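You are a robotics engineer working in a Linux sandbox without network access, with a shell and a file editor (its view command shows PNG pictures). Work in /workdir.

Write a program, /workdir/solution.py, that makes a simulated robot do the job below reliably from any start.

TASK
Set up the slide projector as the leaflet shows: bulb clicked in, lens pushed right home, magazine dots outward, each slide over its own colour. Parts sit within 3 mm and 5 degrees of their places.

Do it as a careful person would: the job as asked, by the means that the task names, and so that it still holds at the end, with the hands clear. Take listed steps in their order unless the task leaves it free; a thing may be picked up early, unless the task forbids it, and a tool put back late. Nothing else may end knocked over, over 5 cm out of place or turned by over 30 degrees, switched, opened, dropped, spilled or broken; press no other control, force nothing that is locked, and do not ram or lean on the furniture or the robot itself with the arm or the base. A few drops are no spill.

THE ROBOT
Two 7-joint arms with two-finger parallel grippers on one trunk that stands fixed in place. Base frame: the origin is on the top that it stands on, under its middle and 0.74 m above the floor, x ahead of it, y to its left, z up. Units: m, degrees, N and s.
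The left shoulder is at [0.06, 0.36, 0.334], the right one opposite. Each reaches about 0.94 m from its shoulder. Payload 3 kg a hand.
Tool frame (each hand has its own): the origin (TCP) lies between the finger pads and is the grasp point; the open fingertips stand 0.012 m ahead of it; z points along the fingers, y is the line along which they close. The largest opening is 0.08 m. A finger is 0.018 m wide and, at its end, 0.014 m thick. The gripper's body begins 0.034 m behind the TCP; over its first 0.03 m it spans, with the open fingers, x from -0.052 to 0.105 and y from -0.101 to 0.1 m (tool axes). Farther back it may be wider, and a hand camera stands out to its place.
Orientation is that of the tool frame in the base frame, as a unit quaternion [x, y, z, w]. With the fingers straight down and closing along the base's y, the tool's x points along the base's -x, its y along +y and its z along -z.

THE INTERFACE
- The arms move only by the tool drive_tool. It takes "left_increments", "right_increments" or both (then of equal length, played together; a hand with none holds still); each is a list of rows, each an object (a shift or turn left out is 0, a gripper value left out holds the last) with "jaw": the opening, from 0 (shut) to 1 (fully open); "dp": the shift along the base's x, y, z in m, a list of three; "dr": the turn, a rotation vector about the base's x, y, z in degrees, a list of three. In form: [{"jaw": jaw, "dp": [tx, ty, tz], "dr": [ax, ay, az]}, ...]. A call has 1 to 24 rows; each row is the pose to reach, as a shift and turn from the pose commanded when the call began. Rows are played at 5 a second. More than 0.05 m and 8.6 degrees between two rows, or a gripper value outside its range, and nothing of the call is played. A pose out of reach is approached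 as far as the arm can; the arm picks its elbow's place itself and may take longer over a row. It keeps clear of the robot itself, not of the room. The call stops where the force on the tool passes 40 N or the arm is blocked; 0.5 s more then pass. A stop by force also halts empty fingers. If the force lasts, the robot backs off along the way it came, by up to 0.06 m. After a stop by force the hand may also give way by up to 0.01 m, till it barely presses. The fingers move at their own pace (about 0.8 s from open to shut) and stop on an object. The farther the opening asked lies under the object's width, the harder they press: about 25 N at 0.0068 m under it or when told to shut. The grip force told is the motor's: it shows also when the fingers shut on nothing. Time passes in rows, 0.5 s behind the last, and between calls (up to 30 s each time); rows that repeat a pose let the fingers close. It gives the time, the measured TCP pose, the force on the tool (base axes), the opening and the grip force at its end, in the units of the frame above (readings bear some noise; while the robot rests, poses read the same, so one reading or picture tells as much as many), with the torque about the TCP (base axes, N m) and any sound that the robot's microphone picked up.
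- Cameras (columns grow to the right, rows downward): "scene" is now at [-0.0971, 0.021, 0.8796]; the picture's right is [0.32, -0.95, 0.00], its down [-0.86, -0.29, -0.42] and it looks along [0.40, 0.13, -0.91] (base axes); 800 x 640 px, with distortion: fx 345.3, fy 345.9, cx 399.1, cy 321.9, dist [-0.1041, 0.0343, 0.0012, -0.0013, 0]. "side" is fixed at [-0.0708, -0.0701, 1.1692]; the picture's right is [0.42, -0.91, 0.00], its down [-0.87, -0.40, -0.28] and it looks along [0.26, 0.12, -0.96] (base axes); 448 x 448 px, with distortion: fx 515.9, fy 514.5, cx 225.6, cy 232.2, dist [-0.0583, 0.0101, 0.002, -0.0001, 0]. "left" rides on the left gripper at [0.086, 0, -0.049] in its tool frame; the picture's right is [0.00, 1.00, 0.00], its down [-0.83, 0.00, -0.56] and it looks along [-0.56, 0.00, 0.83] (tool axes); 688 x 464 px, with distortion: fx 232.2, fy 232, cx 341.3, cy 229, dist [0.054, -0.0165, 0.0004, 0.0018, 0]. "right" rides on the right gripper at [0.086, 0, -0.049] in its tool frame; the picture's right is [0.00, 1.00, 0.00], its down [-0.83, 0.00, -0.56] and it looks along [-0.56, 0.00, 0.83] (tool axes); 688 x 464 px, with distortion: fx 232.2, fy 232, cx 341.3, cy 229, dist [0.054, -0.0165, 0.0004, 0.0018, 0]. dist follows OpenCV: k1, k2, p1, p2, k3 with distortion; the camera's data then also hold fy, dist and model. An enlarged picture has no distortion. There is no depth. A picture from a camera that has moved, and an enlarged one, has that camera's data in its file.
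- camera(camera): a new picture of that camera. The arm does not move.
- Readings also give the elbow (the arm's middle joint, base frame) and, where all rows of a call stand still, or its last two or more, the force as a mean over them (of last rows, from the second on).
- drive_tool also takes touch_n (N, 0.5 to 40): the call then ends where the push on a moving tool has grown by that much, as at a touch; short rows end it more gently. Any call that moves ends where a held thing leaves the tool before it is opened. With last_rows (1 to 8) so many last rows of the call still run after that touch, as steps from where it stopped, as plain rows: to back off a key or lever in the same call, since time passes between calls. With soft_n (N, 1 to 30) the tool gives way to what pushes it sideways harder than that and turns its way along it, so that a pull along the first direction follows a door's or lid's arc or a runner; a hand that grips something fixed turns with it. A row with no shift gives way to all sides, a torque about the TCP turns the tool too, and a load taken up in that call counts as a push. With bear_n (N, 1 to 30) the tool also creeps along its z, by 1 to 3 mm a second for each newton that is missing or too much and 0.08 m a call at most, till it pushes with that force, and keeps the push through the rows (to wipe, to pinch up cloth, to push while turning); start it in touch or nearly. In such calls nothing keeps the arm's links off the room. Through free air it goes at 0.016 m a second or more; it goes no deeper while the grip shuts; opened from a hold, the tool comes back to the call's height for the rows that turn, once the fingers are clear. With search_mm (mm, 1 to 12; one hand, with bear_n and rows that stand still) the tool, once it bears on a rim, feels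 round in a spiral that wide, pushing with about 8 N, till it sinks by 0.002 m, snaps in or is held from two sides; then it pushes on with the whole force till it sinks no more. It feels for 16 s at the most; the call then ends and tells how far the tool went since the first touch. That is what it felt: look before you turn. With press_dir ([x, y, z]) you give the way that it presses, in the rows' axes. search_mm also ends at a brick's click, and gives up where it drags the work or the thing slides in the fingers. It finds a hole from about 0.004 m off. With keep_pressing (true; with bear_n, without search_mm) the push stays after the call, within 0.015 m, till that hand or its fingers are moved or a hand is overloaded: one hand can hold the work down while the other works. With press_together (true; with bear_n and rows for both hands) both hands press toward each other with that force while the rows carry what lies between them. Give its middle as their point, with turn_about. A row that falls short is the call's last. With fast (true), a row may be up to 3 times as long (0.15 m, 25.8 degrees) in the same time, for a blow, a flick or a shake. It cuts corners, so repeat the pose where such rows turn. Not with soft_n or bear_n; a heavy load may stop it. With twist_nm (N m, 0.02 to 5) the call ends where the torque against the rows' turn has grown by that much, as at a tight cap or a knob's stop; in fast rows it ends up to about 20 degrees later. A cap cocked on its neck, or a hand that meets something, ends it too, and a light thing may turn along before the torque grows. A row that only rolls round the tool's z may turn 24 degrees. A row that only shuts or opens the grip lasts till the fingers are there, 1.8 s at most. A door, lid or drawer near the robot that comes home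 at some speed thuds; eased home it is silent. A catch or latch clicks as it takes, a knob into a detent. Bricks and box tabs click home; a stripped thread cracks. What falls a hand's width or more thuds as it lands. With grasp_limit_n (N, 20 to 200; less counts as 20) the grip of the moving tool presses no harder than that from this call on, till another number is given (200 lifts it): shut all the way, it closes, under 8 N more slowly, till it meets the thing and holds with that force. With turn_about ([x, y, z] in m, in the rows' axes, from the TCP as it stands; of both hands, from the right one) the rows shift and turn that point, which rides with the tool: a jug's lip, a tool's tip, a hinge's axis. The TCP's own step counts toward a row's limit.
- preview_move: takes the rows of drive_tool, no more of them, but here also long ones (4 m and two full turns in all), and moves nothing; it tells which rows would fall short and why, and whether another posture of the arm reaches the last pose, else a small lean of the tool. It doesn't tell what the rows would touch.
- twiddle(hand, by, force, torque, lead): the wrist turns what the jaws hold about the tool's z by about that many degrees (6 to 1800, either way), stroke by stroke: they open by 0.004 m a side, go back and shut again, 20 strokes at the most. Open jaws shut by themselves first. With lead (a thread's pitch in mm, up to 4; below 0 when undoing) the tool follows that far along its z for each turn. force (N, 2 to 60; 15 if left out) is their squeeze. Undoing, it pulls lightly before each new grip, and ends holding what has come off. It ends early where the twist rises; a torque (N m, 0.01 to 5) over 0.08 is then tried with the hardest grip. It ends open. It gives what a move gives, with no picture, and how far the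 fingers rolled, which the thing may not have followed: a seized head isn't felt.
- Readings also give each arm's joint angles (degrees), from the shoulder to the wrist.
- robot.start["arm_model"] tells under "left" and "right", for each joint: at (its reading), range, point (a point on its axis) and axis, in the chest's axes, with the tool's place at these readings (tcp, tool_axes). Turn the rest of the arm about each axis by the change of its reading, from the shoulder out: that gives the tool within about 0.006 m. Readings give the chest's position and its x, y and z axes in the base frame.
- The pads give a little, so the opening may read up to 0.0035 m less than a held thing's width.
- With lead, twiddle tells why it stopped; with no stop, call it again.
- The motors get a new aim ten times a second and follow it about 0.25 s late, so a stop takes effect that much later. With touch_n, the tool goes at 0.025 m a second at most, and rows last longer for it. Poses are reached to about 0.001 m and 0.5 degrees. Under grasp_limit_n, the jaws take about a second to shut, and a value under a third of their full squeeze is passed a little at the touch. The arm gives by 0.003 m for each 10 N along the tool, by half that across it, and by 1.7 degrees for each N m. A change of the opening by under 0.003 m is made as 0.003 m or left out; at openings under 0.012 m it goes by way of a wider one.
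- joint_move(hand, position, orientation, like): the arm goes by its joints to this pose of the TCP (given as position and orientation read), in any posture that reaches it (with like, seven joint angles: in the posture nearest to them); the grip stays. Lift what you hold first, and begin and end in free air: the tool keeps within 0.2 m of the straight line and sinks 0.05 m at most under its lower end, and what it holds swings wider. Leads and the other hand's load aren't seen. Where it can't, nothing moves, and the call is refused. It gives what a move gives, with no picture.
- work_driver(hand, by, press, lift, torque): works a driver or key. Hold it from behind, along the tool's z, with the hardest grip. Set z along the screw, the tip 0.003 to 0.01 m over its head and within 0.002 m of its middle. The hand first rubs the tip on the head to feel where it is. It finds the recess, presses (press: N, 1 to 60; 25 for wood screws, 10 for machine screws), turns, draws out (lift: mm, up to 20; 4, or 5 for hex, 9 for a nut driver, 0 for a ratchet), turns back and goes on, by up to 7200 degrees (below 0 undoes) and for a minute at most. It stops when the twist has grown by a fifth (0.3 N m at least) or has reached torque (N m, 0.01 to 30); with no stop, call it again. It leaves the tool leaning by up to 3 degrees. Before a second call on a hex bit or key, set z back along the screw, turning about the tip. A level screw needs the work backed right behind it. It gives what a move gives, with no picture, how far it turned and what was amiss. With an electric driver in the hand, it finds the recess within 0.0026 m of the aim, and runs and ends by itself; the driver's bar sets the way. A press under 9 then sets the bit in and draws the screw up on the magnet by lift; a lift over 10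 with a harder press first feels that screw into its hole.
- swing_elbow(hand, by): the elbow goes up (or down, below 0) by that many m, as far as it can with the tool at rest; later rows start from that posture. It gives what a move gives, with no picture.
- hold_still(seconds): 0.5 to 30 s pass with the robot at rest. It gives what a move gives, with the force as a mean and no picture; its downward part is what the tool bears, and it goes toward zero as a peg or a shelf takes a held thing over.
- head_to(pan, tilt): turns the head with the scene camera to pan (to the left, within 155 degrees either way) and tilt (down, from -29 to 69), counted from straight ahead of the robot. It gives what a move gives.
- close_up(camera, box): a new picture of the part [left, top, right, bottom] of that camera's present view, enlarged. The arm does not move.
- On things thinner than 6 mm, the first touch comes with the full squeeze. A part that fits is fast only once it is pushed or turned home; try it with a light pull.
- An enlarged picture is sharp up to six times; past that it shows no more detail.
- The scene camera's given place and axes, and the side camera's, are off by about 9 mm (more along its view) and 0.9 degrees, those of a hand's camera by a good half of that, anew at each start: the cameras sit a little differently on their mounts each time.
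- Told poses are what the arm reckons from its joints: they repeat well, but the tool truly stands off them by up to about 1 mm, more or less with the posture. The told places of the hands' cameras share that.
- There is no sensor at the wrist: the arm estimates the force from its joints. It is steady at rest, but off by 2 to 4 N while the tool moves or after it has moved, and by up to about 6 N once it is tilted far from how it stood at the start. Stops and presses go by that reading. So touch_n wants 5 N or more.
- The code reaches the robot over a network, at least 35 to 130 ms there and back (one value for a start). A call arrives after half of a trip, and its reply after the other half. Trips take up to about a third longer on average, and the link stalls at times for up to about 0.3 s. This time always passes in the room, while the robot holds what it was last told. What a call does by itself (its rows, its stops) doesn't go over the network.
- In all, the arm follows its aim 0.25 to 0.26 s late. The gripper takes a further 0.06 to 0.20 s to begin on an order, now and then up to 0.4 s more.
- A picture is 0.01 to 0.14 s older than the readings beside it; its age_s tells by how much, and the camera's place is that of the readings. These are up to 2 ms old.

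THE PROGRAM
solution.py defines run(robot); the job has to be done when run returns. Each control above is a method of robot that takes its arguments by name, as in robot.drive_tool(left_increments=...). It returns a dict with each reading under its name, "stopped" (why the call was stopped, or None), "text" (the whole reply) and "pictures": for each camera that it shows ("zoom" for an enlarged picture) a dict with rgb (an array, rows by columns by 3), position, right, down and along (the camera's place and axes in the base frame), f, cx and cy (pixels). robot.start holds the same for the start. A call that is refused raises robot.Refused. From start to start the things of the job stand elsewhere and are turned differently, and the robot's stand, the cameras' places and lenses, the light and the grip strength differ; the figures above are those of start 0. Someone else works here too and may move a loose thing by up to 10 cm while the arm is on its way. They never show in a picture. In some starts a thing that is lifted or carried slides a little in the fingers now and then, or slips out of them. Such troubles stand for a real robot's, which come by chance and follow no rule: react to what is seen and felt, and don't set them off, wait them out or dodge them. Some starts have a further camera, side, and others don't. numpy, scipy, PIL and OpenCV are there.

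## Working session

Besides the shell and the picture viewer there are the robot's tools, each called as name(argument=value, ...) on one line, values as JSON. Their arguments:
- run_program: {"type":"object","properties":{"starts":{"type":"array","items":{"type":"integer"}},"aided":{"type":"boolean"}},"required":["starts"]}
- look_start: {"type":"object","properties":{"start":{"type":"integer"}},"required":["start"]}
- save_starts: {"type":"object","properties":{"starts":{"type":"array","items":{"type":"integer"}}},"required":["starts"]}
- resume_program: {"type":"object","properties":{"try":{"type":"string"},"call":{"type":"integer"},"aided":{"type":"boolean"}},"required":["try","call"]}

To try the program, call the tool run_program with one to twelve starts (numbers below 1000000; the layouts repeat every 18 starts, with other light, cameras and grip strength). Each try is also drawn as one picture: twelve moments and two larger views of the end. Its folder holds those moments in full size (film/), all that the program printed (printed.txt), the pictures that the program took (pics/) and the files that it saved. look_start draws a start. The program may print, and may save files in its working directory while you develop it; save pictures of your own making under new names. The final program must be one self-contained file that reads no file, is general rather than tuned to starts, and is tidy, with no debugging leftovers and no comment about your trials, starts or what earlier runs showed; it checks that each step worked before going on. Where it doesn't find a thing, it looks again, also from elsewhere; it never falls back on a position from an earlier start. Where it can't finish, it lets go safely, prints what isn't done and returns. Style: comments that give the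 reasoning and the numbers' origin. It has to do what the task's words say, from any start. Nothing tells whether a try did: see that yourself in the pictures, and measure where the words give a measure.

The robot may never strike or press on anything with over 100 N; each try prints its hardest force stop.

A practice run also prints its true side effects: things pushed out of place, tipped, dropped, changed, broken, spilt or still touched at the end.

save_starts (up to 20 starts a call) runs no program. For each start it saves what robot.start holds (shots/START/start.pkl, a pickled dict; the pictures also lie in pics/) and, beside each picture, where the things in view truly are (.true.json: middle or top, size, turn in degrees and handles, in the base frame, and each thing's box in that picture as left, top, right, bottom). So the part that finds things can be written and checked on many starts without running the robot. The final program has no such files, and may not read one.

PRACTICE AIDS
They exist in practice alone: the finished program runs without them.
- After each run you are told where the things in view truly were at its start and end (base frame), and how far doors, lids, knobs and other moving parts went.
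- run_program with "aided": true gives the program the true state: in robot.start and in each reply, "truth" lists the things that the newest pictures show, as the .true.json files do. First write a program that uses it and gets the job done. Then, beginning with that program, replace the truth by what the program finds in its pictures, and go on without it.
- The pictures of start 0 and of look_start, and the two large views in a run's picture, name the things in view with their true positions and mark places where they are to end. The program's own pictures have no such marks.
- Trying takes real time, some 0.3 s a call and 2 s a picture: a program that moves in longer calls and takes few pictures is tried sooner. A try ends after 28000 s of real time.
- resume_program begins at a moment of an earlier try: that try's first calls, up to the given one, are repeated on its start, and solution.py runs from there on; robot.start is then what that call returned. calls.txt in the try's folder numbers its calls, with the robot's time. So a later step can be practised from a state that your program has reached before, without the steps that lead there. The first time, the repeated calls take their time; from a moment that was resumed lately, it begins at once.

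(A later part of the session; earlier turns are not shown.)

View /workdir/runs/025_start7/round.png

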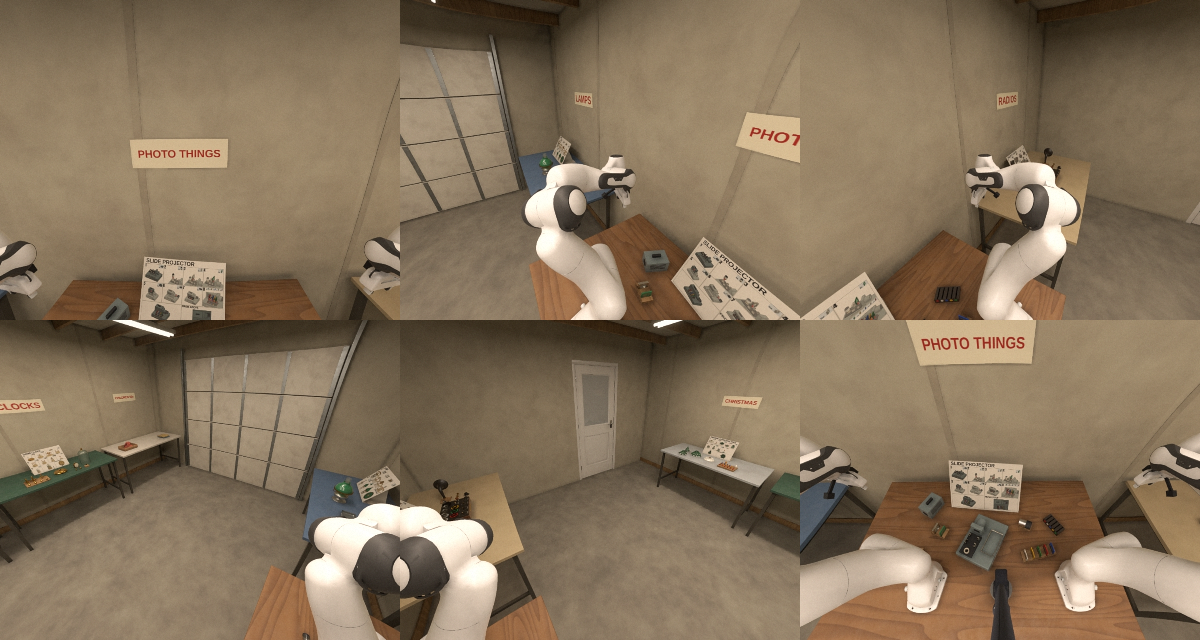

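```bash
cd /workdir && wc -l src/*.py && cat src/head.py src/kin.py src/room.py
```

```text
   282 src/edges.py
    10 src/head.py
   328 src/job.py
   152 src/kin.py
   125 src/kit.py
   183 src/parts.py
   227 src/plan.py
   163 src/rig.py
   267 src/room.py
   239 src/scout.py
   114 src/search.py
  2090 total
import itertools
from collections import namedtuple

import cv2
import numpy as np
from scipy import ndimage
from scipy.spatial import ConvexHull
from scipy.spatial.transform import Rotation


# ---------------------------------------------------------------- small geometry
SIGNS = np.array(list(itertools.product((-1, 1), repeat=3)))  # the corners of a cube


def unit(v):
    v = np.asarray(v, float)
    return v / np.linalg.norm(v, axis=-1, keepdims=True)


def pose(p=(0, 0, 0), rot=None):
    """A 4 x 4 pose from a place and a rotation matrix."""
    T = np.eye(4)
    T[:3, 3] = p
    if rot is not None:
        T[:3, :3] = rot
    return T


def turn(axis, degrees):
    """A pose that only turns about x, y or z."""
    return pose(rot=Rotation.from_euler(axis, degrees, degrees=True).as_matrix())


def shift(x=0.0, y=0.0, z=0.0):
    return pose((x, y, z))


def twist(v):
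    """The pose for a shift v[:3] and a rotation vector v[3:] (radians)."""
    return pose(v[:3], Rotation.from_rotvec(v[3:]).as_matrix())


def inv(T):
    return pose(-T[:3, :3].T @ T[:3, 3], T[:3, :3].T)


def squared(T):
    """The pose with its axes set at true right angles again; rounding errors would grow otherwise."""
    return pose(T[:3, 3], Rotation.from_matrix(T[:3, :3]).as_matrix())


def apply(T, points):
    return np.asarray(points) @ T[:3, :3].T + T[:3, 3]


def apart(A, B):
    """Distance (m) and angle (degrees) between two poses."""
    return (np.linalg.norm(A[:3, 3] - B[:3, 3]),
            np.degrees(Rotation.from_matrix(A[:3, :3].T @ B[:3, :3]).magnitude()))


def between(A, B, s):
    """The pose at the share s of the straight way from A to B."""
    v = Rotation.from_matrix(B[:3, :3] @ A[:3, :3].T).as_rotvec()
    return pose(A[:3, 3] + s * (B[:3, 3] - A[:3, 3]), Rotation.from_rotvec(s * v).as_matrix() @ A[:3, :3])


def yaw_of(T):
    return np.degrees(np.arctan2(T[1, 0], T[0, 0]))


# ---------------------------------------------------------------- the arms' kinematics
# Link table (a, d, alpha in degrees; Craig's convention), as the axes of arm_model give it.
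LINKS = [(0, 0.334, 0), (0, 0, -90), (0, 0.316, 90), (0.0825, 0, 90), (-0.0825, 0.384, -90), (0, 0, 90),
         (0.088, 0, 90)]
TOOL_LENGTH = 0.207  # from the sixth axis to the TCP, along the seventh
ANGLE_ZERO = np.array([0, 0, 0, 0, 0, 180, 0.0])
ANGLE_SIGN = {"right": np.array([1, 1, 1, -1, 1, -1, 1.0]), "left": np.array([-1, 1, -1, -1, -1, -1, -1.0])}
LOW = np.array([-164, -99, -164, 6, -164, -33, -209.0])
HIGH = np.array([164, 99, 164, 174, 164, 179, 119.0])
FOOT = {"left": np.array([0.06, 0.36, 0.0]), "right": np.array([0.06, -0.36, 0.0])}
OTHER = {"left": "right", "right": "left"}
FLANGE = shift(z=TOOL_LENGTH) @ turn("z", 180)


def link_frames(hand, angles):
    """Frames of the seven links and of the tool, (n, 8, 4, 4), for n rows of joint readings."""
    q = np.radians(np.atleast_2d(angles) * ANGLE_SIGN[hand] + ANGLE_ZERO)
    out = np.zeros((len(q), 8, 4, 4))
    T = pose(FOOT[hand])
    for i, (a, d, alpha) in enumerate(LINKS):
        c, s = np.cos(q[:, i]), np.sin(q[:, i])
        ca, sa = np.cos(np.radians(alpha)), np.sin(np.radians(alpha))
        A = np.zeros((len(q), 4, 4))
        A[:, 0, 0], A[:, 0, 1], A[:, 0, 3] = c, -s, a
        A[:, 1, 0], A[:, 1, 1], A[:, 1, 2], A[:, 1, 3] = s * ca, c * ca, -sa, -sa * d
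        A[:, 2, 0], A[:, 2, 1], A[:, 2, 2], A[:, 2, 3] = s * sa, c * sa, ca, ca * d
        A[:, 3, 3] = 1
        T = out[:, i] = T @ A
    out[:, 7] = T @ FLANGE
    return out


def tool_pose(hand, angles):
    return link_frames(hand, angles)[0, 7]


def postures(hand, T, step=4.0):
    """All joint readings that put the tool at T, in closed form for a grid of the last joint's angle."""
    a7 = np.arange(LOW[6] + 1, HIGH[6], step)
    q7 = np.radians(a7 * ANGLE_SIGN[hand][6])
    F7 = T @ inv(FLANGE)
    z7 = F7[:3, 2]
    x6 = np.outer(np.cos(q7), F7[:3, 0]) - np.outer(np.sin(q7), F7[:3, 1])
    y6 = -z7
    z6 = np.cross(x6, y6)
    w = F7[:3, 3] - LINKS[6][0] * x6 - FOOT[hand] - [0, 0, LINKS[0][1]]  # shoulder to wrist
    upper, fore, offset = LINKS[2][1], LINKS[4][1], LINKS[3][0]
    l1, l2 = np.hypot(upper, offset), np.hypot(fore, offset)
    reach = np.linalg.norm(w, axis=1)
    with np.errstate(invalid="ignore", divide="ignore"):
        inner = np.arccos((l1 ** 2 + l2 ** 2 - reach ** 2) / (2 * l1 * l2))
        q4 = inner - np.pi - np.arctan2(offset, upper) - np.arctan2(offset, fore)
        # The wrist seen from the shoulder, in the fourth link's plane: along its x and along the forearm.
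        wx = -offset + offset * np.cos(q4) + upper * np.sin(q4)
        wy = fore - offset * np.sin(q4) + upper * np.cos(q4)
        u, v = (w * x6).sum(1), w @ y6
        phase, swing = np.arctan2(u, v), np.arccos(wy / np.hypot(u, v))
        found = []
        for branch in (1, -1):
            q6 = (phase + branch * swing + np.pi / 2) % (2 * np.pi) - np.pi / 2
            z5 = np.sin(q6)[:, None] * x6 + np.cos(q6)[:, None] * y6
            x5 = np.cos(q6)[:, None] * x6 - np.sin(q6)[:, None] * y6
            x4 = (w - wy[:, None] * z5) / wx[:, None]
            z4 = np.cross(x4, z5)
            q5 = np.arctan2(-(x5 * z4).sum(1), (x5 * x4).sum(1))
            x3 = np.cos(q4)[:, None] * x4 - np.sin(q4)[:, None] * z5
            z3 = np.sin(q4)[:, None] * x4 + np.cos(q4)[:, None] * z5
            for side in (1, -1):
                q2 = side * np.arccos(np.clip(z3[:, 2], -1, 1))
                q1 = np.arctan2(side * z3[:, 1], side * z3[:, 0])
                z2 = np.stack([-np.sin(q1), np.cos(q1), 0 * q1], 1)
                q3 = np.arctan2((x3 * z2).sum(1), (x3 * np.cross(z2, z3)).sum(1))
                q = np.degrees(np.stack([q1, q2, q3, q4, q5, q6, q7], 1))
                found.append((q - ANGLE_ZERO) * ANGLE_SIGN[hand])
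        found = np.vstack(found)
        return found[((found > LOW) & (found < HIGH)).all(1)]


def follow(hand, angles, T):
    """Where the least joint motion takes each posture when the tool goes to T; NaN where it doesn't get there."""
    angles = np.array(angles, float, ndmin=2)
    for _ in range(7):
        F = link_frames(hand, angles)
        axes, tool = F[:, :7, :3, 2] * ANGLE_SIGN[hand][:, None], F[:, 7]
        J = np.concatenate([np.cross(axes, tool[:, None, :3, 3] - F[:, :7, :3, 3]), axes], -1)
        error = np.hstack([T[:3, 3] - tool[:, :3, 3],
                           Rotation.from_matrix(T[:3, :3] @ tool[:, :3, :3].transpose(0, 2, 1)).as_rotvec()])
        step = J @ np.linalg.solve(J.transpose(0, 2, 1) @ J + 1e-5 * np.eye(6), error[..., None])
        angles += np.clip(np.degrees(step[..., 0]), -20, 20)
    angles[np.abs(error).max(1) > 0.001] = np.nan
    return angles


# ---------------------------------------------------------------- what may collide
def box(x0, x1, y0, y1, z0, z1):
    """A box from its limits in mm, as (pose, half sizes in m)."""
    low, high = np.array([x0, y0, z0]) / 1000, np.array([x1, y1, z1]) / 1000
    return pose((low + high) / 2), np.abs(high - low) / 2


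def placed(T, boxes):
    return [(T @ B, half) for B, half in boxes]


def stacked(boxes):
    return np.array([B for B, _ in boxes]), np.array([half for _, half in boxes])


def chain(*balls):
    """Balls (x, y, z, radius in mm) strung 35 mm apart at most along the given ones."""
    balls = np.array(balls, float)
    out = [balls[:1]]
    for a, b in zip(balls, balls[1:]):
        n = int(np.ceil(np.linalg.norm(b[:3] - a[:3]) / 35))
        out.append(a + np.arange(1, n + 1)[:, None] / n * (b - a))
    return np.vstack(out) / 1000


# The arm's hull, link by link in the frames of link_frames, measured in pictures of the arm.
LINK_BALLS = [chain((0, 0, -170, 58), (0, -25, -85, 60), (0, -72, 0, 60), (0, -5, 0, 58)),
              chain((0, 0, 72, 60), (0, -85, 25, 60), (0, -170, 0, 58)),
              chain((0, 0, -115, 58), (10, 10, -60, 60), (82, 55, 0, 58), (82, 0, 0, 56)),
              chain((0, 0, 55, 58), (-72, 60, 10, 60), (-82, 110, 0, 58)),
              chain((0, 0, -245, 58), (0, 12, -195, 58), (0, 72, -130, 36), (0, 88, -60, 36), (0, 76, 0, 54)),
              chain((0, 0, 5, 54), (88, 28, 0, 54), (88, -15, 0, 48)),
              chain((0, 0, 72, 47))]
BALLS = np.vstack(LINK_BALLS)
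BALL_LINK = np.concatenate([np.full(len(b), i) for i, b in enumerate(LINK_BALLS)])
# What stands still of the robot: the arms' feet, and the head's pole with its plate.
FRAME_BALLS = np.vstack([chain((0, 0, 0, 72), (0, 0, 50, 66), (0, 0, 141, 56)) + np.append(foot, 0) for foot in FOOT.values()]
                        + [chain((0, 0, 15, 58)), chain((-12, 0, 100, 28), (-150, 0, 950, 34))])
FOOT_BOXES = [box(-154, 0, -66, 66, 0, 14), box(-130, 10, -64, 64, 0, 75), box(-110, 0, -48, 48, 0, 110)] + [
    part for side in (1, -1) for part in placed(turn("z", side * 11), [box(-125, 20, 0, side * 93.5, 0, 14),
                                                                        box(0, 32, 0, side * 82, 0, 14)])]
FRAME_BOXES = [part for foot in FOOT.values() for part in placed(pose(foot), FOOT_BOXES)] + [box(-130, 72, -30, 30, 40, 105)]
# The arms' own control keeps a hand, but not its fingers, out of a column about each foot, as preview_move tells.
# The hand's body and rear block have to stay 12 mm farther out than its camera. The columns are set 5 mm too
# slim here, since narrow ways are avoided anyway and the control itself is asked before each approach.
KEEP_OUT = np.vstack([chain((65, 354, 30, 82), (65, 354, 190, 82)), chain((65, -360, 30, 88), (65, -360, 190, 88))])
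# Body, rear block, camera, its bracket and the wrist's handle, in the tool frame.
HAND_BOXES = [box(-22, 22, -102, 102, -112, -34), box(-53, -22, -46, 46, -86, -44), box(72, 106, -15, 15, -82, -41),
              box(22, 80, -8, 8, -102, -64), box(-30, 30, -95, 95, -148, -112)]


def hand_boxes(width):
    """The hand with its fingers at this opening (m); a finger's shank bends outward behind the pad."""
    w = width * 500
    return HAND_BOXES + [box(-x, x, s * (w + y0), s * (w + y1), z0, z1) for s in (1, -1) for x, y0, y1, z0, z1
                         in ((9, 0, 14.4, -6, 12), (9.5, 8, 21, -15, -6), (10.5, 10, 27, -34, -15))]


def arm_balls(frames):
    """Centres of the hull's balls, (n, balls, 3)."""
    F = frames[:, BALL_LINK]
    return np.einsum("nbij,bj->nbi", F[..., :3, :3], BALLS[:, :3]) + F[..., :3, 3]


def ball_gap(centres, radii, others):
    """Least gap between moving balls (n, b, 3) and balls (x, y, z, r), which are fixed or move too."""
    others = np.broadcast_to(others, (len(centres),) + others.shape[-2:])
    d2 = ((centres ** 2).sum(-1)[:, :, None] + (others[..., :3] ** 2).sum(-1)[:, None]
          - 2 * centres @ others[..., :3].transpose(0, 2, 1))
    return (np.sqrt(np.maximum(d2, 0)) - radii[:, None] - others[:, None, :, 3]).min((1, 2))


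def ball_box_gap(centres, radii, frames, halves):
    """Least gap between balls (n or 1, b, 3) and boxes (n or 1, k, 4, 4)."""
    local = (centres[:, None] - frames[:, :, None, :3, 3]) @ frames[:, :, :3, :3]
    out = np.abs(local) - halves[:, None]
    depth = np.minimum(np.maximum(np.maximum(out[..., 0], out[..., 1]), out[..., 2]), 0)
    out = np.maximum(out, 0)
    return (np.sqrt(np.einsum("nkbi,nkbi->nkb", out, out)) + depth - radii).min((1, 2))


def box_gap(moving, moving_halves, fixed, fixed_halves, enough=0.06):
    """Least gap between moving boxes (n, k, 4, 4) and fixed ones, by separating axes, told up to `enough`."""
    offset = np.einsum("mji,nkmj->nkmi", fixed[:, :3, :3], moving[:, :, None, :3, 3] - fixed[:, :3, 3])
    rough = (np.linalg.norm(np.maximum(np.abs(offset) - fixed_halves, 0), axis=-1)
             - np.linalg.norm(moving_halves, axis=1)[:, None])
    n, k, m = np.nonzero(rough < enough)
    gap = np.full(len(moving), enough)
    if len(n):
        t, a, b = offset[n, k, m], fixed_halves[m], moving_halves[k]
        C = fixed[m, :3, :3].transpose(0, 2, 1) @ moving[n, k, :3, :3]
        A = np.abs(C)
        best = np.maximum((np.abs(t) - a - np.einsum("pij,pj->pi", A, b)).max(1),
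                          (np.abs(np.einsum("pi,pij->pj", t, C)) - b - np.einsum("pi,pij->pj", a, A)).max(1))
        i1, i2 = [1, 2, 0], [2, 0, 1]
        across = (np.abs(t[:, i2, None] * C[:, i1] - t[:, i1, None] * C[:, i2])
                  - a[:, i1, None] * A[:, i2] - a[:, i2, None] * A[:, i1]
                  - b[:, None, i1] * A[:, :, i2] - b[:, None, i2] * A[:, :, i1])
        length = np.sqrt(np.maximum(1 - C ** 2, 1e-9))
        best = np.maximum(best, np.where(length > 0.1, across / length, -1).max((1, 2)))
        np.minimum.at(gap, n, best)
    return gap


def corners(boxes):
    """The eight corners of each box, in one list."""
    return np.vstack([apply(T, SIGNS * half) for T, half in boxes])


class Space:
    """The room, the robot's frame and the resting arm, as one moving arm meets them."""

    def __init__(self, hand, boxes, other_angles, other_boxes):
        self.hand = hand
        self.room = stacked(FRAME_BOXES + list(boxes))
        frames = link_frames(OTHER[hand], other_angles)
        self.fixed = np.vstack([FRAME_BALLS, np.column_stack([arm_balls(frames)[0], BALLS[:, 3]])])
        self.other_tool = stacked(placed(frames[0, 7], other_boxes))

    def tool_gap(self, tools, hull):
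        """Gap to the room's things, and height over the table, of the hand's boxes at tool poses (n, 4, 4)."""
        boxes, halves = stacked(hull)
        boxes = tools[:, None] @ boxes
        low = (boxes[..., 2, 3] - (np.abs(boxes[..., 2, :3]) * halves).sum(-1)).min(1)
        gap = np.minimum(box_gap(boxes, halves, *self.room),
                         ball_box_gap(FRAME_BALLS[None, :, :3], FRAME_BALLS[:, 3], boxes, halves))
        for some, more in ((np.s_[:2], 0.012), (np.s_[2:len(HAND_BOXES)], 0)):
            gap = np.minimum(gap, ball_box_gap(KEEP_OUT[None, :, :3], KEEP_OUT[:, 3] + more, boxes[:, some], halves[some]))
        return gap, low

    def link_gaps(self, angles, hull):
        """Gap of the links to the room, and of the arm and hand to the robot's two arms."""
        frames = link_frames(self.hand, angles)
        centres, radii = arm_balls(frames), BALLS[:, 3]
        boxes, halves = stacked(hull)
        boxes = frames[:, 7, None] @ boxes
        far, inner, fore = BALL_LINK >= 2, BALL_LINK <= 3, BALL_LINK == 4
        outer = np.arange(len(BALLS)) >= np.argmax(fore) + 3  # the forearm's root always lies near the upper arm
        room = np.minimum(ball_box_gap(centres[:, far], radii[far], self.room[0][None], self.room[1]),
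                          (centres[:, far, 2] - radii[far]).min(1))
        own = np.concatenate([centres, np.broadcast_to(radii[:, None], centres.shape[:2] + (1,))], -1)
        other = self.fixed[len(FRAME_BALLS):]
        robot = np.min([ball_gap(centres[:, far], radii[far], self.fixed),
                        ball_gap(centres[:, outer], radii[outer], own[:, BALL_LINK <= 1]),
                        ball_box_gap(centres[:, far], radii[far], self.other_tool[0][None], self.other_tool[1]),
                        ball_box_gap(other[None, :, :3], other[:, 3], boxes, halves),
                        ball_box_gap(centres[:, inner], radii[inner], boxes, halves),
                        # The hand's corner may come near the forearm beside it; the joints' ranges allow for that.
                        ball_box_gap(centres[:, fore], radii[fore], boxes, halves) + 0.015], 0)
        return room, robot

    def gaps(self, angles, hull):
        """For each posture the least gap to the room and to the robot."""
        room, robot = self.link_gaps(angles, hull)
        tools = link_frames(self.hand, angles)[:, 7]
        boxes, halves = stacked(hull)
        return np.array([np.min([room, *self.tool_gap(tools, hull)], 0),
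                         np.minimum(robot, box_gap(tools[:, None] @ boxes, halves, *self.other_tool))])

    def best_posture(self, ways, hull, near=None, limit=np.inf):
        """The cheapest of several ways for the tool, and the posture to begin it in: (cost, index, angles).

        A way is (cost, tool poses). A posture costs for its twist, for joints near their limits and for narrow
        gaps, all along the way. The index is None if no way costs less than the limit.
        """
        found = []
        for index, (cost, poses) in enumerate(ways):
            start = postures(self.hand, poses[-1]) if cost < limit else []
            if not len(start):
                continue
            line = [start[np.argsort(strain(start))[:40:2]]]
            for T in poses[-2::-1]:
                ahead = follow(self.hand, line[-1], T)
                line = [q[np.isfinite(ahead[:, 0])] for q in line + [ahead]]
                if not len(line[0]):
                    break
            line = np.stack(line[::-1], 1)
            costs = cost + strain(line).max(1) + (np.abs(np.diff(line, axis=1)).max((1, 2), initial=0) / 50) ** 2
            if near is not None:
                costs += np.abs(line[:, 0] - near).max(1) / 150
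            found += [(c, index, q) for c, q in zip(costs, line) if c < limit]
        found.sort(key=lambda entry: entry[0])
        best = (limit, None, None)
        for first in range(0, min(len(found), 240), 12):
            batch = [entry for entry in found[first:first + 12] if entry[0] < best[0]]
            if not batch:
                break
            gaps = np.array(self.link_gaps(np.vstack([line[[0, -1]] for _, _, line in batch]), hull))
            for (cost, index, line), (room, robot) in zip(batch, gaps.reshape(2, -1, 2).min(2).T):
                cost += narrowness(room, 0.012, 0.05) + narrowness(robot, 0.013, 0.045)
                if cost < best[0]:
                    best = (cost, index, line[0])
        return best

    def route(self, start, goal, hull):
        """Corners of a way in joint space that keeps clear (less so only near an end that isn't), or None."""
        ends = np.array([start, goal])
        end_gaps = self.gaps(ends, hull)

        def free(a, b):
            line = a + np.linspace(0, 1, int(np.abs(b - a).max() / 3) + 2)[:, None] * (b - a)
            # From each end's own gap, the demand grows by half a millimetre for each degree travelled.
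            away = np.abs(line[:, None] - ends).max(-1) * 0.0005
            need = np.minimum((end_gaps[:, None] - 0.002 + away).min(-1), [[0.03], [0.02]])
            return all((self.gaps(line[i], hull) >= need[:, i]).all() for i in (np.s_[::-5], np.s_[:]))

        def shortened(way):
            kept, i = [], 0
            while i < len(way) - 1:
                i = next(j for j in range(len(way) - 1, i, -1) if j == i + 1 or free(way[i], way[j]))
                kept.append(way[i])
            return kept

        if free(start, goal):
            return [goal]
        # Grow a tree from each end. Their first branches go straight up, which mostly does it.
        trees = [([start], [-1]), ([goal], [-1])]
        for nodes, parents in trees:
            for _ in range(3):
                above = follow(self.hand, nodes[-1], shift(z=0.06) @ tool_pose(self.hand, nodes[-1]))[0]
                if ((above > LOW + 3) & (above < HIGH - 3)).all() and free(nodes[-1], above):
                    parents.append(len(nodes) - 1)
                    nodes.append(above)
        pairs = sorted(itertools.product(range(len(trees[0][0])), range(len(trees[1][0]))), key=sum)[1:]
        rng = np.random.default_rng(0)
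        for attempt in range(800):
            if not pairs:
                side = attempt % 2
                (nodes, parents), (far_nodes, _) = trees[side], trees[1 - side]
                centre = start + rng.random() * (goal - start)
                aim = centre + rng.random() * (EASY - centre) + rng.normal(size=7) * (15 + attempt * 0.1)
                aim = np.clip(aim, LOW + 6, HIGH - 6)
                i = int(np.argmin(np.linalg.norm(np.array(nodes) - aim, axis=1)))
                new = nodes[i] + (aim - nodes[i]) * min(1, rng.uniform(15, 60) / np.abs(aim - nodes[i]).max())
                if not free(nodes[i], new):
                    continue
                nodes.append(new)
                parents.append(i)
                j = int(np.argmin(np.linalg.norm(np.array(far_nodes) - new, axis=1)))
                pairs = [(j, len(nodes) - 1) if side else (len(nodes) - 1, j)]
            pair = pairs.pop(0)
            if free(trees[0][0][pair[0]], trees[1][0][pair[1]]):
                halves = []
                for (nodes, parents), i in zip(trees, pair):
                    halves.append([nodes[i]])
                    while parents[i] >= 0:
                        i = parents[i]
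                        halves[-1].append(nodes[i])
                return shortened(halves[0][::-1] + halves[1])
        return None


EASY = np.array([0, -15, 0, 125, 0, 70, -45.0])  # elbow up, wrist straight, the last joint in mid range


def strain(angles):
    """What a posture costs: its twist from the easy one, and joints within 25 degrees of a limit."""
    margin = np.minimum(angles - LOW, HIGH - angles) - [0, 15, 0, 4, 0, 0, 0]  # it won't fold back tighter than this
    cost = (((angles - EASY) / [110, 120, 70, 200, 70, 150, 300]) ** 2 + (np.maximum(25 - margin, 0) / 13) ** 2).sum(-1)
    return np.where(margin.min(-1) < 3, np.inf, cost)


def narrowness(gap, least, ample):
    """What a gap costs: nothing if it is ample, 3 if it is the least that will do."""
    return np.inf if gap < least else 3 * (max(ample - gap, 0) / (ample - least)) ** 2
```

```bash
cd /workdir && cat src/rig.py src/kit.py
```

```text
# ---------------------------------------------------------------- the robot's controls
class Setback(Exception):
    """A step didn't work; the job looks at things anew and goes on from what it finds."""


class Rig:
    """Moves and pictures in terms of poses."""

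    def __init__(self, robot):
        self.robot, self.read = robot, dict(robot.start)
        self.lens = robot.start["pictures"]
        self.mount = {hand: inv(self.tool(hand)) @ told_pose(self.lens[hand]) for hand in OTHER}
        self.head, self.mount["scene"] = told_pose(self.lens["scene"]), np.eye(4)
        self.rested, self.head_aligned = True, False

    def do(self, control, **arguments):
        try:
            reply = getattr(self.robot, control)(**arguments)
        except self.robot.Refused as refusal:
            raise Setback(f"{control} was refused: {refusal}")
        self.read.update(reply)
        self.rested = control == "hold_still" or (control == "close_up" and self.rested)
        return reply

    def tool(self, hand):
        rotation = Rotation.from_quat(self.read[hand + "_orientation"]).as_matrix()
        return pose(self.read[hand + "_position"], rotation)

    def angles(self, hand):
        return np.array(self.read[hand + "_joint angles"], float)

    def width(self, hand):
        return self.read[hand + "_width"]

    def rest(self):
        """Let the arms settle, so that readings and pictures belong together."""
        if not self.rested:
            self.do("hold_still", seconds=0.6)

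    def jaws(self, hand, width):
        self.do("drive_tool", **{hand + "_increments": [{"jaw": float(np.clip(width / 0.08, 0, 1))}] * 2})

    @staticmethod
    def rows(start, poses):
        return [{"dp": (T[:3, 3] - start[:3, 3]).tolist(),
                 "dr": Rotation.from_matrix(T[:3, :3] @ start[:3, :3].T).as_rotvec(degrees=True).tolist()} for T in poses]

    def can_reach(self, hand, poses):
        """Whether the arm's own control would take the tool through these poses."""
        reply = self.robot.preview_move(**{hand + "_increments": self.rows(self.tool(hand), poses)})
        return not reply.get(hand + " hand would fall short")

    def glide(self, hand, goals, step=0.02, **options):
        """Move the tool straight through these poses, `step` m a row. Gives why it didn't get there, or None."""
        way = [self.tool(hand)]
        for goal in goals:
            start = way[-1]
            distance, angle = apart(start, goal)
            n = max(1, int(np.ceil(max(distance / step, angle / 4))))
            way += [between(start, goal, (i + 1) / n) for i in range(n)]
        for first in range(0, len(way) - 1, 24):
            reply = self.do("drive_tool", **{hand + "_increments": self.rows(way[first], way[first + 1:first + 25])}, **options)
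            trouble = reply["stopped"] or next((reply[key] for key in reply if "out of reach" in key), None)
            if trouble:
                return trouble
        return None

    def swing(self, hand, goal):
        """Go to a posture by the joints, in steps short enough to leave the arm no other way."""
        start = self.angles(hand)
        n = max(1, int(np.ceil(np.abs(goal - start).max() / 60)))
        for i in range(n):
            line = start + (goal - start) * np.linspace(i, i + 1, 13)[1:, None] / n
            poses = link_frames(hand, line)[:, 7]
            try:
                trouble = self.do("joint_move", hand=hand, position=poses[-1, :3, 3].tolist(), like=line[-1].tolist(),
                                  orientation=Rotation.from_matrix(poses[-1, :3, :3]).as_quat().tolist())["stopped"]
            except Setback:
                # Close to the robot itself, rows still go where a move by the joints is refused.
                trouble = self.glide(hand, poses)
            if trouble:
                raise Setback(f"the {hand} arm didn't get there: {trouble}")

    def zoom(self, camera, T, points):
        """An enlarged picture of these points by a camera that stands at T."""
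        lens = self.lens[camera]
        local = apply(inv(T), points)
        local[:, 2] = np.maximum(local[:, 2], 0.3 * np.linalg.norm(local, axis=1))
        size = np.array(np.shape(lens["rgb"])[1::-1])
        pixels = np.clip(local[:, :2] / local[:, 2:] * lens["f"] + [lens["cx"], lens["cy"]], 0, size)
        # Past six times there is no more detail.
        half = size / 2 * np.clip((np.ptp(pixels, axis=0) / size).max() * 1.06, 1 / 6, 1)
        middle = np.clip((pixels.min(0) + pixels.max(0)) / 2, half, size - half)
        limits = np.round([*(middle - half), *(middle + half)]).astype(int).tolist()
        return self.do("close_up", camera=camera, box=limits)["pictures"]["zoom"]

    def camera_pose(self, camera):
        """A hand camera's place follows from the tool's reading, which is truer than its told place."""
        return self.tool(camera) @ self.mount[camera] if camera in OTHER else self.head @ self.mount[camera]

    def framed(self, camera, picture):
        """The picture with its camera's place, and with the parts of the robot that may be in the way."""
        shot = Shot(picture, self.camera_pose(camera))
        for hand in OTHER:
            boxes = hand_boxes(self.width(hand))[len(HAND_BOXES) if hand == camera else 0:]
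            shot.boxes += [(T, half + 0.001) for T, half in placed(self.tool(hand), boxes)]
            balls = np.column_stack([arm_balls(link_frames(hand, self.angles(hand)))[0], BALLS[:, 3]])
            shot.balls = np.vstack([shot.balls, balls[BALL_LINK < (4 if hand == camera else 7)]])
        shot.balls = np.vstack([shot.balls, FRAME_BALLS[FRAME_BALLS[:, 2] < 0.7]])
        return shot

    def shot(self, camera, points):
        """An enlarged picture of these points."""
        self.rest()
        return self.framed(camera, self.zoom(camera, self.camera_pose(camera), points))

    def align(self, camera, shape, pictures, T, passes):
        """Find how a camera really sits, from where it shows a part of the robot whose pose is T.

        Each pass has a spread, a reach and a blur. The error is largest along the view, so the fit starts anew
        from farther and nearer until it finds over half of the edges; a false fit finds a third at most.
        """
        told = inv(T) @ self.camera_pose(camera)
        shots = [Shot(picture, told) for picture in pictures]
        rng = np.random.default_rng(0)
        for attempt in range(30):
            seems = told @ pose(rng.normal(size=3) * passes[0][0][:3] * (attempt > 0)) @ inv(told)
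            for spread, reach, blur in passes:
                seems, found, _ = fit(shape, seems, shots, spread, reach, axes=seems @ told, blur=blur)
            if found > 0.55:
                self.mount[camera] = self.mount[camera] @ inv(told) @ inv(seems) @ told
                return True
        return False

    def calibrate(self, hand):
        """Align a hand's camera by the open fingers. It is off by some 5 mm and half a degree."""
        self.rest()
        tool, w = self.tool(hand), self.width(hand) * 500
        pictures = [self.zoom(hand, self.camera_pose(hand), apply(tool, corners([box(-10, 10, side * (w - 6), side * (w + 30), -24, 18)])))
                    for side in (1, -1)]
        return self.align(hand, fingers_shape(w / 500), pictures, tool,
                          [([0.004, 0.004, 0.008, 0.4, 0.4, 0.4], 0.009, 0.00025), ([0.002] * 3 + [0.3] * 3, 0.0008, 0.0001)])

    def overview(self):
        """The table from the head, at about a pixel for a millimetre, pieced together from four enlarged pictures."""
        self.rest()
        f, size = 900, np.array([1600, 1000])
        whole = np.zeros((size[1], size[0], 3), np.uint8)
        for side in itertools.product((-1, 1), repeat=2):
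            rays = np.array([[0, 0, 1], [*(size * side / 2 / f), 1]]) - np.append(side, 0) * [[0.02], [0]]
            picture = self.zoom("scene", np.eye(4), rays)
            k = f / picture["f"]
            warp = np.array([[k, 0, size[0] / 2 - k * picture["cx"]], [0, k, size[1] / 2 - k * picture["cy"]]])
            cv2.warpAffine(np.asarray(picture["rgb"]), warp, tuple(size), whole, borderMode=cv2.BORDER_TRANSPARENT)
        self.head = told_pose(picture)
        picture = {"rgb": whole, "f": f, "cx": size[0] / 2, "cy": size[1] / 2}
        if not self.head_aligned:
            # The head's camera is off by some 9 mm and 0.9 degrees; the arms' feet put that right.
            self.head_aligned = self.align("scene", feet_shape(), [picture], np.eye(4), [
                ([0.008, 0.008, 0.009] + [0.55] * 3, 0.025, 0.0007), ([0.003] * 3 + [0.3] * 3, 0.006, 0.0007)])
        return self.framed("scene", picture)


# ---------------------------------------------------------------- how each part is held and where it goes
Grip = namedtuple("Grip", "T width cost")  # the tool in the part's frame, and the part's width there
PAD = 0.003  # the pads' middle lies this far ahead of the TCP, and 9 mm behind the fingertips
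SAME = np.eye(4)
HALF_TURN = turn("z", 180)
ROUND_ABOUT = [turn("z", angle) for angle in range(0, 360, 12)]
COLOURS = ("red", "white", "blue", "yellow", "green")  # as the leaflet has them, from the projector's back
STEEP = (0, 10, -10, 20, -20, 29, -29, 40, -40, 52, -52)  # the camera meets the table at 30, the rear block at 53


def mm(x=0.0, y=0.0, z=0.0):
    return shift(x / 1000, y / 1000, z / 1000)


def grips(at, closing, approach, width, leans=(0,), cost=0.0, pad=(0, 0)):
    """Grips on this point of a part, either way round, leaning about the closing line.

    The point lies in the pads' middle, or else so many mm off it along the tool's x and z.
    """
    return [Grip(pose(np.array(at) / 1000, np.column_stack([np.cross(y, approach), y, approach]))
                 @ turn("y", lean) @ mm(-pad[0], 0, -pad[1]) @ shift(z=-PAD), width / 1000, cost + (lean / 40) ** 2)
            for y in (closing, -closing) for lean in leans]


class Part:
    """A thing on the table, with the stances in which it may rest there, the usual one first.

    `rolls` lists the turns that leave a round part as it was. `grips` serve to put a part in, `spare` ones only
    to get it out of a tight place. `seat` is its place in the frame of its `home`, and `entry` gives the offsets
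    (mm) by which it gets there, from far to near. `landings` are the poses, relative to the seat, in which it
    may be let go, each with a cost, and `play` is how far (m) the fingers open for that.
    """

    def __init__(self, name, shape, boxes, stances=(SAME,), grips=(), spare=(), rolls=(SAME,),
                 home=None, seat=None, entry=(), landings=None, play=0.008):
        self.name, self.shape, self.boxes, self.stances, self.rolls = name, shape, boxes, stances, rolls
        self.grips, self.spare = ([grip for grip in some if self.clears(grip)] for some in (grips, spare))
        self.home, self.seat, self.entry, self.play = home, seat, entry, play
        self.landings = landings or [(0.0, roll) for roll in rolls]
        self.holder = None  # the hand that holds it, or its home once it is put in
        self.T = None  # its pose, relative to the holder if it has one
        self.grip = None  # by which a hand holds it
        self.sure = False  # whether a hand's camera has measured it where it stands
        self.last = None  # where it was last known to be
        self.decoys = []  # places where it seemed to be, but wasn't

    def seats_with(self, grip):
        return any(grip is other for other in self.grips)

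    def edge_on(self):
        return False

    def clears(self, grip):
        boxes, halves = stacked(HAND_BOXES)
        return box_gap((grip.T @ boxes)[None], halves, *stacked(self.boxes))[0] > 0.003


class Plate(Part):
    """A slide or glass. It goes in the way round that it stands in its rack, unless that is hard."""

    def __init__(self, name, colour, size, rounding, glass, by_faces, by_edges, **seating):
        thickness, side = size
        top, leans = side / 2 - 6, (0, 15, -15, 30, -30)  # the fingers' shanks then stay above its neighbours
        holds = grips((0, 0, top), X, -Z, thickness, leans, by_faces) + grips((0, 0, top - 4), Y, -Z, side, leans, by_edges)
        holds += grips((0, 0, -top), X, Z, thickness, (0,), by_faces + 2)
        spare = []
        for way in (1, -1):
            for slant in np.radians((-12, 0, 12, 24, 36, 48, 60, 72)):
                holds += grips((0, way * top, top), X, -np.cos(slant) * Z - np.sin(slant) * way * Y, thickness, (0,), by_faces + 2)
            # If it lies flat, the fingertips take its edges just clear of the table.
            for closing in (Y, Z):
                spare += grips((way * (10 - thickness / 2), 0, 0), closing, -way * X, side, (0,), 6)
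        # In its rack it stands 4 mm above the table.
        stances = [mm(z=side / 2 + 4), mm(z=thickness / 2) @ turn("y", 90)]
        super().__init__(name, plate_shape(colour, thickness, side, rounding, glass),
                         [box(-thickness / 2, thickness / 2, -side / 2, side / 2, -side / 2, side / 2)], stances, holds, spare,
                         landings=[(0.0, SAME), (6.0, HALF_TURN)], play=0.005, **seating)

    def seats_with(self, grip):
        return True

    def edge_on(self):
        """Whether a hand holds it by its faces."""
        return self.holder in OTHER and abs(self.T[1, 0]) > 0.9


def make_kit():
    """All the things by name, the easiest to tell first, and the parts in the leaflet's order."""
    projector = Part("projector", projector_shape(), PROJECTOR_BOXES)
    bulb = Part("bulb", bulb_shape(), [box(-14, 14, -14, 14, -17.6, 28.5), box(-8, 8, -8, 8, -28.5, -17.6)],
                stances=[mm(z=14) @ turn("y", -90), mm(z=36.6)], rolls=ROUND_ABOUT,
                grips=grips((0, 0, 14), Y, -Z, 28) + grips((2, 0, 5), Y, -X, 28, (0, 12, -12, 25, -25, 45, -45), 1)
                + grips((4, 0, 12), Y, -X, 28, (52, -52), 2),
                spare=[grip for z, width in ((16, 28), (-5, 28), (-17, 25)) for grip in grips((3, 0, z), Y, -X, width, STEEP, 3)]
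                + [grip for x in (0, 5, -5) for grip in grips(O, Z, -X, 57, (0,), 3, (x, 5))],
                home=projector, seat=mm(SOCKET_X, AXIS_Y, 87.3), entry=[(0, 0, 45), (0, 0, 16)])
    condenser, heat_filter = (
        Plate(name, colour, (thickness, 52), 0.8, 20, 2, 0, home=projector, seat=mm(x, AXIS_Y, AXIS_Z), entry=[(0, 0, 68), (0, 0, 31)])
        for name, colour, thickness, x in (("condenser", "grey", 10, CONDENSER_X), ("heat filter", "jade", 5, FILTER_X)))
    cover = Part("cover", cover_shape(), [box(-62, 62, -40, 40, 0, 78), box(-25, 25, -7, 7, 78, 96)],
                 grips=grips((0, 0, 89), Y, -Z, 14) + grips((0, 0, 92), Y, -Z, 14, (15, -15, 30, -30), 0.5)
                 + grips((0, 0, 89), X, -Z, 50, (0,), 1.5), spare=grips((0, 0, 92), X, -Z, 50, (15, -15, 30, -30), 3),
                 home=projector, seat=mm(-55, AXIS_Y, 50), entry=[(0, 0, 90), (0, 0, 74)], landings=[(0.0, SAME), (0.0, HALF_TURN)])
    lens = Part("lens", lens_shape(), [box(-18, 18, -18, 18, -36, 4), box(-23, 23, -23, 23, 4, 36)],
                stances=[mm(z=23) @ turn("y", -90)], rolls=ROUND_ABOUT,
                grips=grips((2, 0, 21), Y, -X, 46, (0, 15, -15, 30, -30, 45, -45)),
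                spare=grips((2, 0, -15), Y, -X, 36, STEEP, 3) + grips((2, 0, 0), Z, -X, 72, (0,), 4),
                home=projector, seat=mm(74, AXIS_Y, AXIS_Z) @ turn("y", 90), entry=[(48, 0, 45), (48, 0, 0), (44, 0, 0)])
    # The cover stands in the way of the hand's body, so the magazine lands on its outer edge, leaning outward.
    magazine = Part("magazine", magazine_shape(), [box(-59, 59, -29, 29, 0, 28)],
                    grips=grips((33, 0, 24), Y, -Z, 58, (0, 10, -10)) + grips((-25, 0, 22), Y, -Z, 58, (0, 25, -25), 3),
                    spare=[grip for x in (0, 30, -30) for grip in grips((x, 0, 20), Y, -Z, 58, (0, 20, -20, 40, -40), 3)],
                    home=projector, seat=mm(0, TRAY_Y, 50), entry=[(0, 0, 60), (0, 0, 15)], play=0.009,
                    landings=[(lean / 8, mm(0, -28.6) @ turn("x", lean) @ mm(0, 29)) for lean in (7, 9, 11)])
    red, white, blue, yellow, green = slides = [
        Plate(colour + " slide", colour, (3, 50), 1, 0, 0, 6, home=magazine, seat=mm(PITCH * (k - 2), 0, 29), entry=[(0, 0, 70), (0, 0, 29)])
        for k, colour in enumerate(COLOURS)]
    slope = np.degrees(np.arctan2(265, 148.5))
    leaflet = Part("leaflet", leaflet_shape(), placed(mm(0, -96.5) @ turn("x", slope), [box(-210, 210, 0, 304, -25, 3)])
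                   + [box(-210, 210, -40, 100, 0, 95), box(-210, 210, 10, 100, 0, 190), box(-210, 210, 45, 100, 0, 268)])
    block = Part("lamp block", block_shape(), [box(-30, 30, -30, 30, 0, 19)])
    things = [leaflet, projector, cover, magazine, lens, red, blue, yellow, green, heat_filter, white, condenser, bulb, block]
    return {part.name: part for part in things}, [bulb, condenser, heat_filter, cover, lens, magazine, *slides]
```

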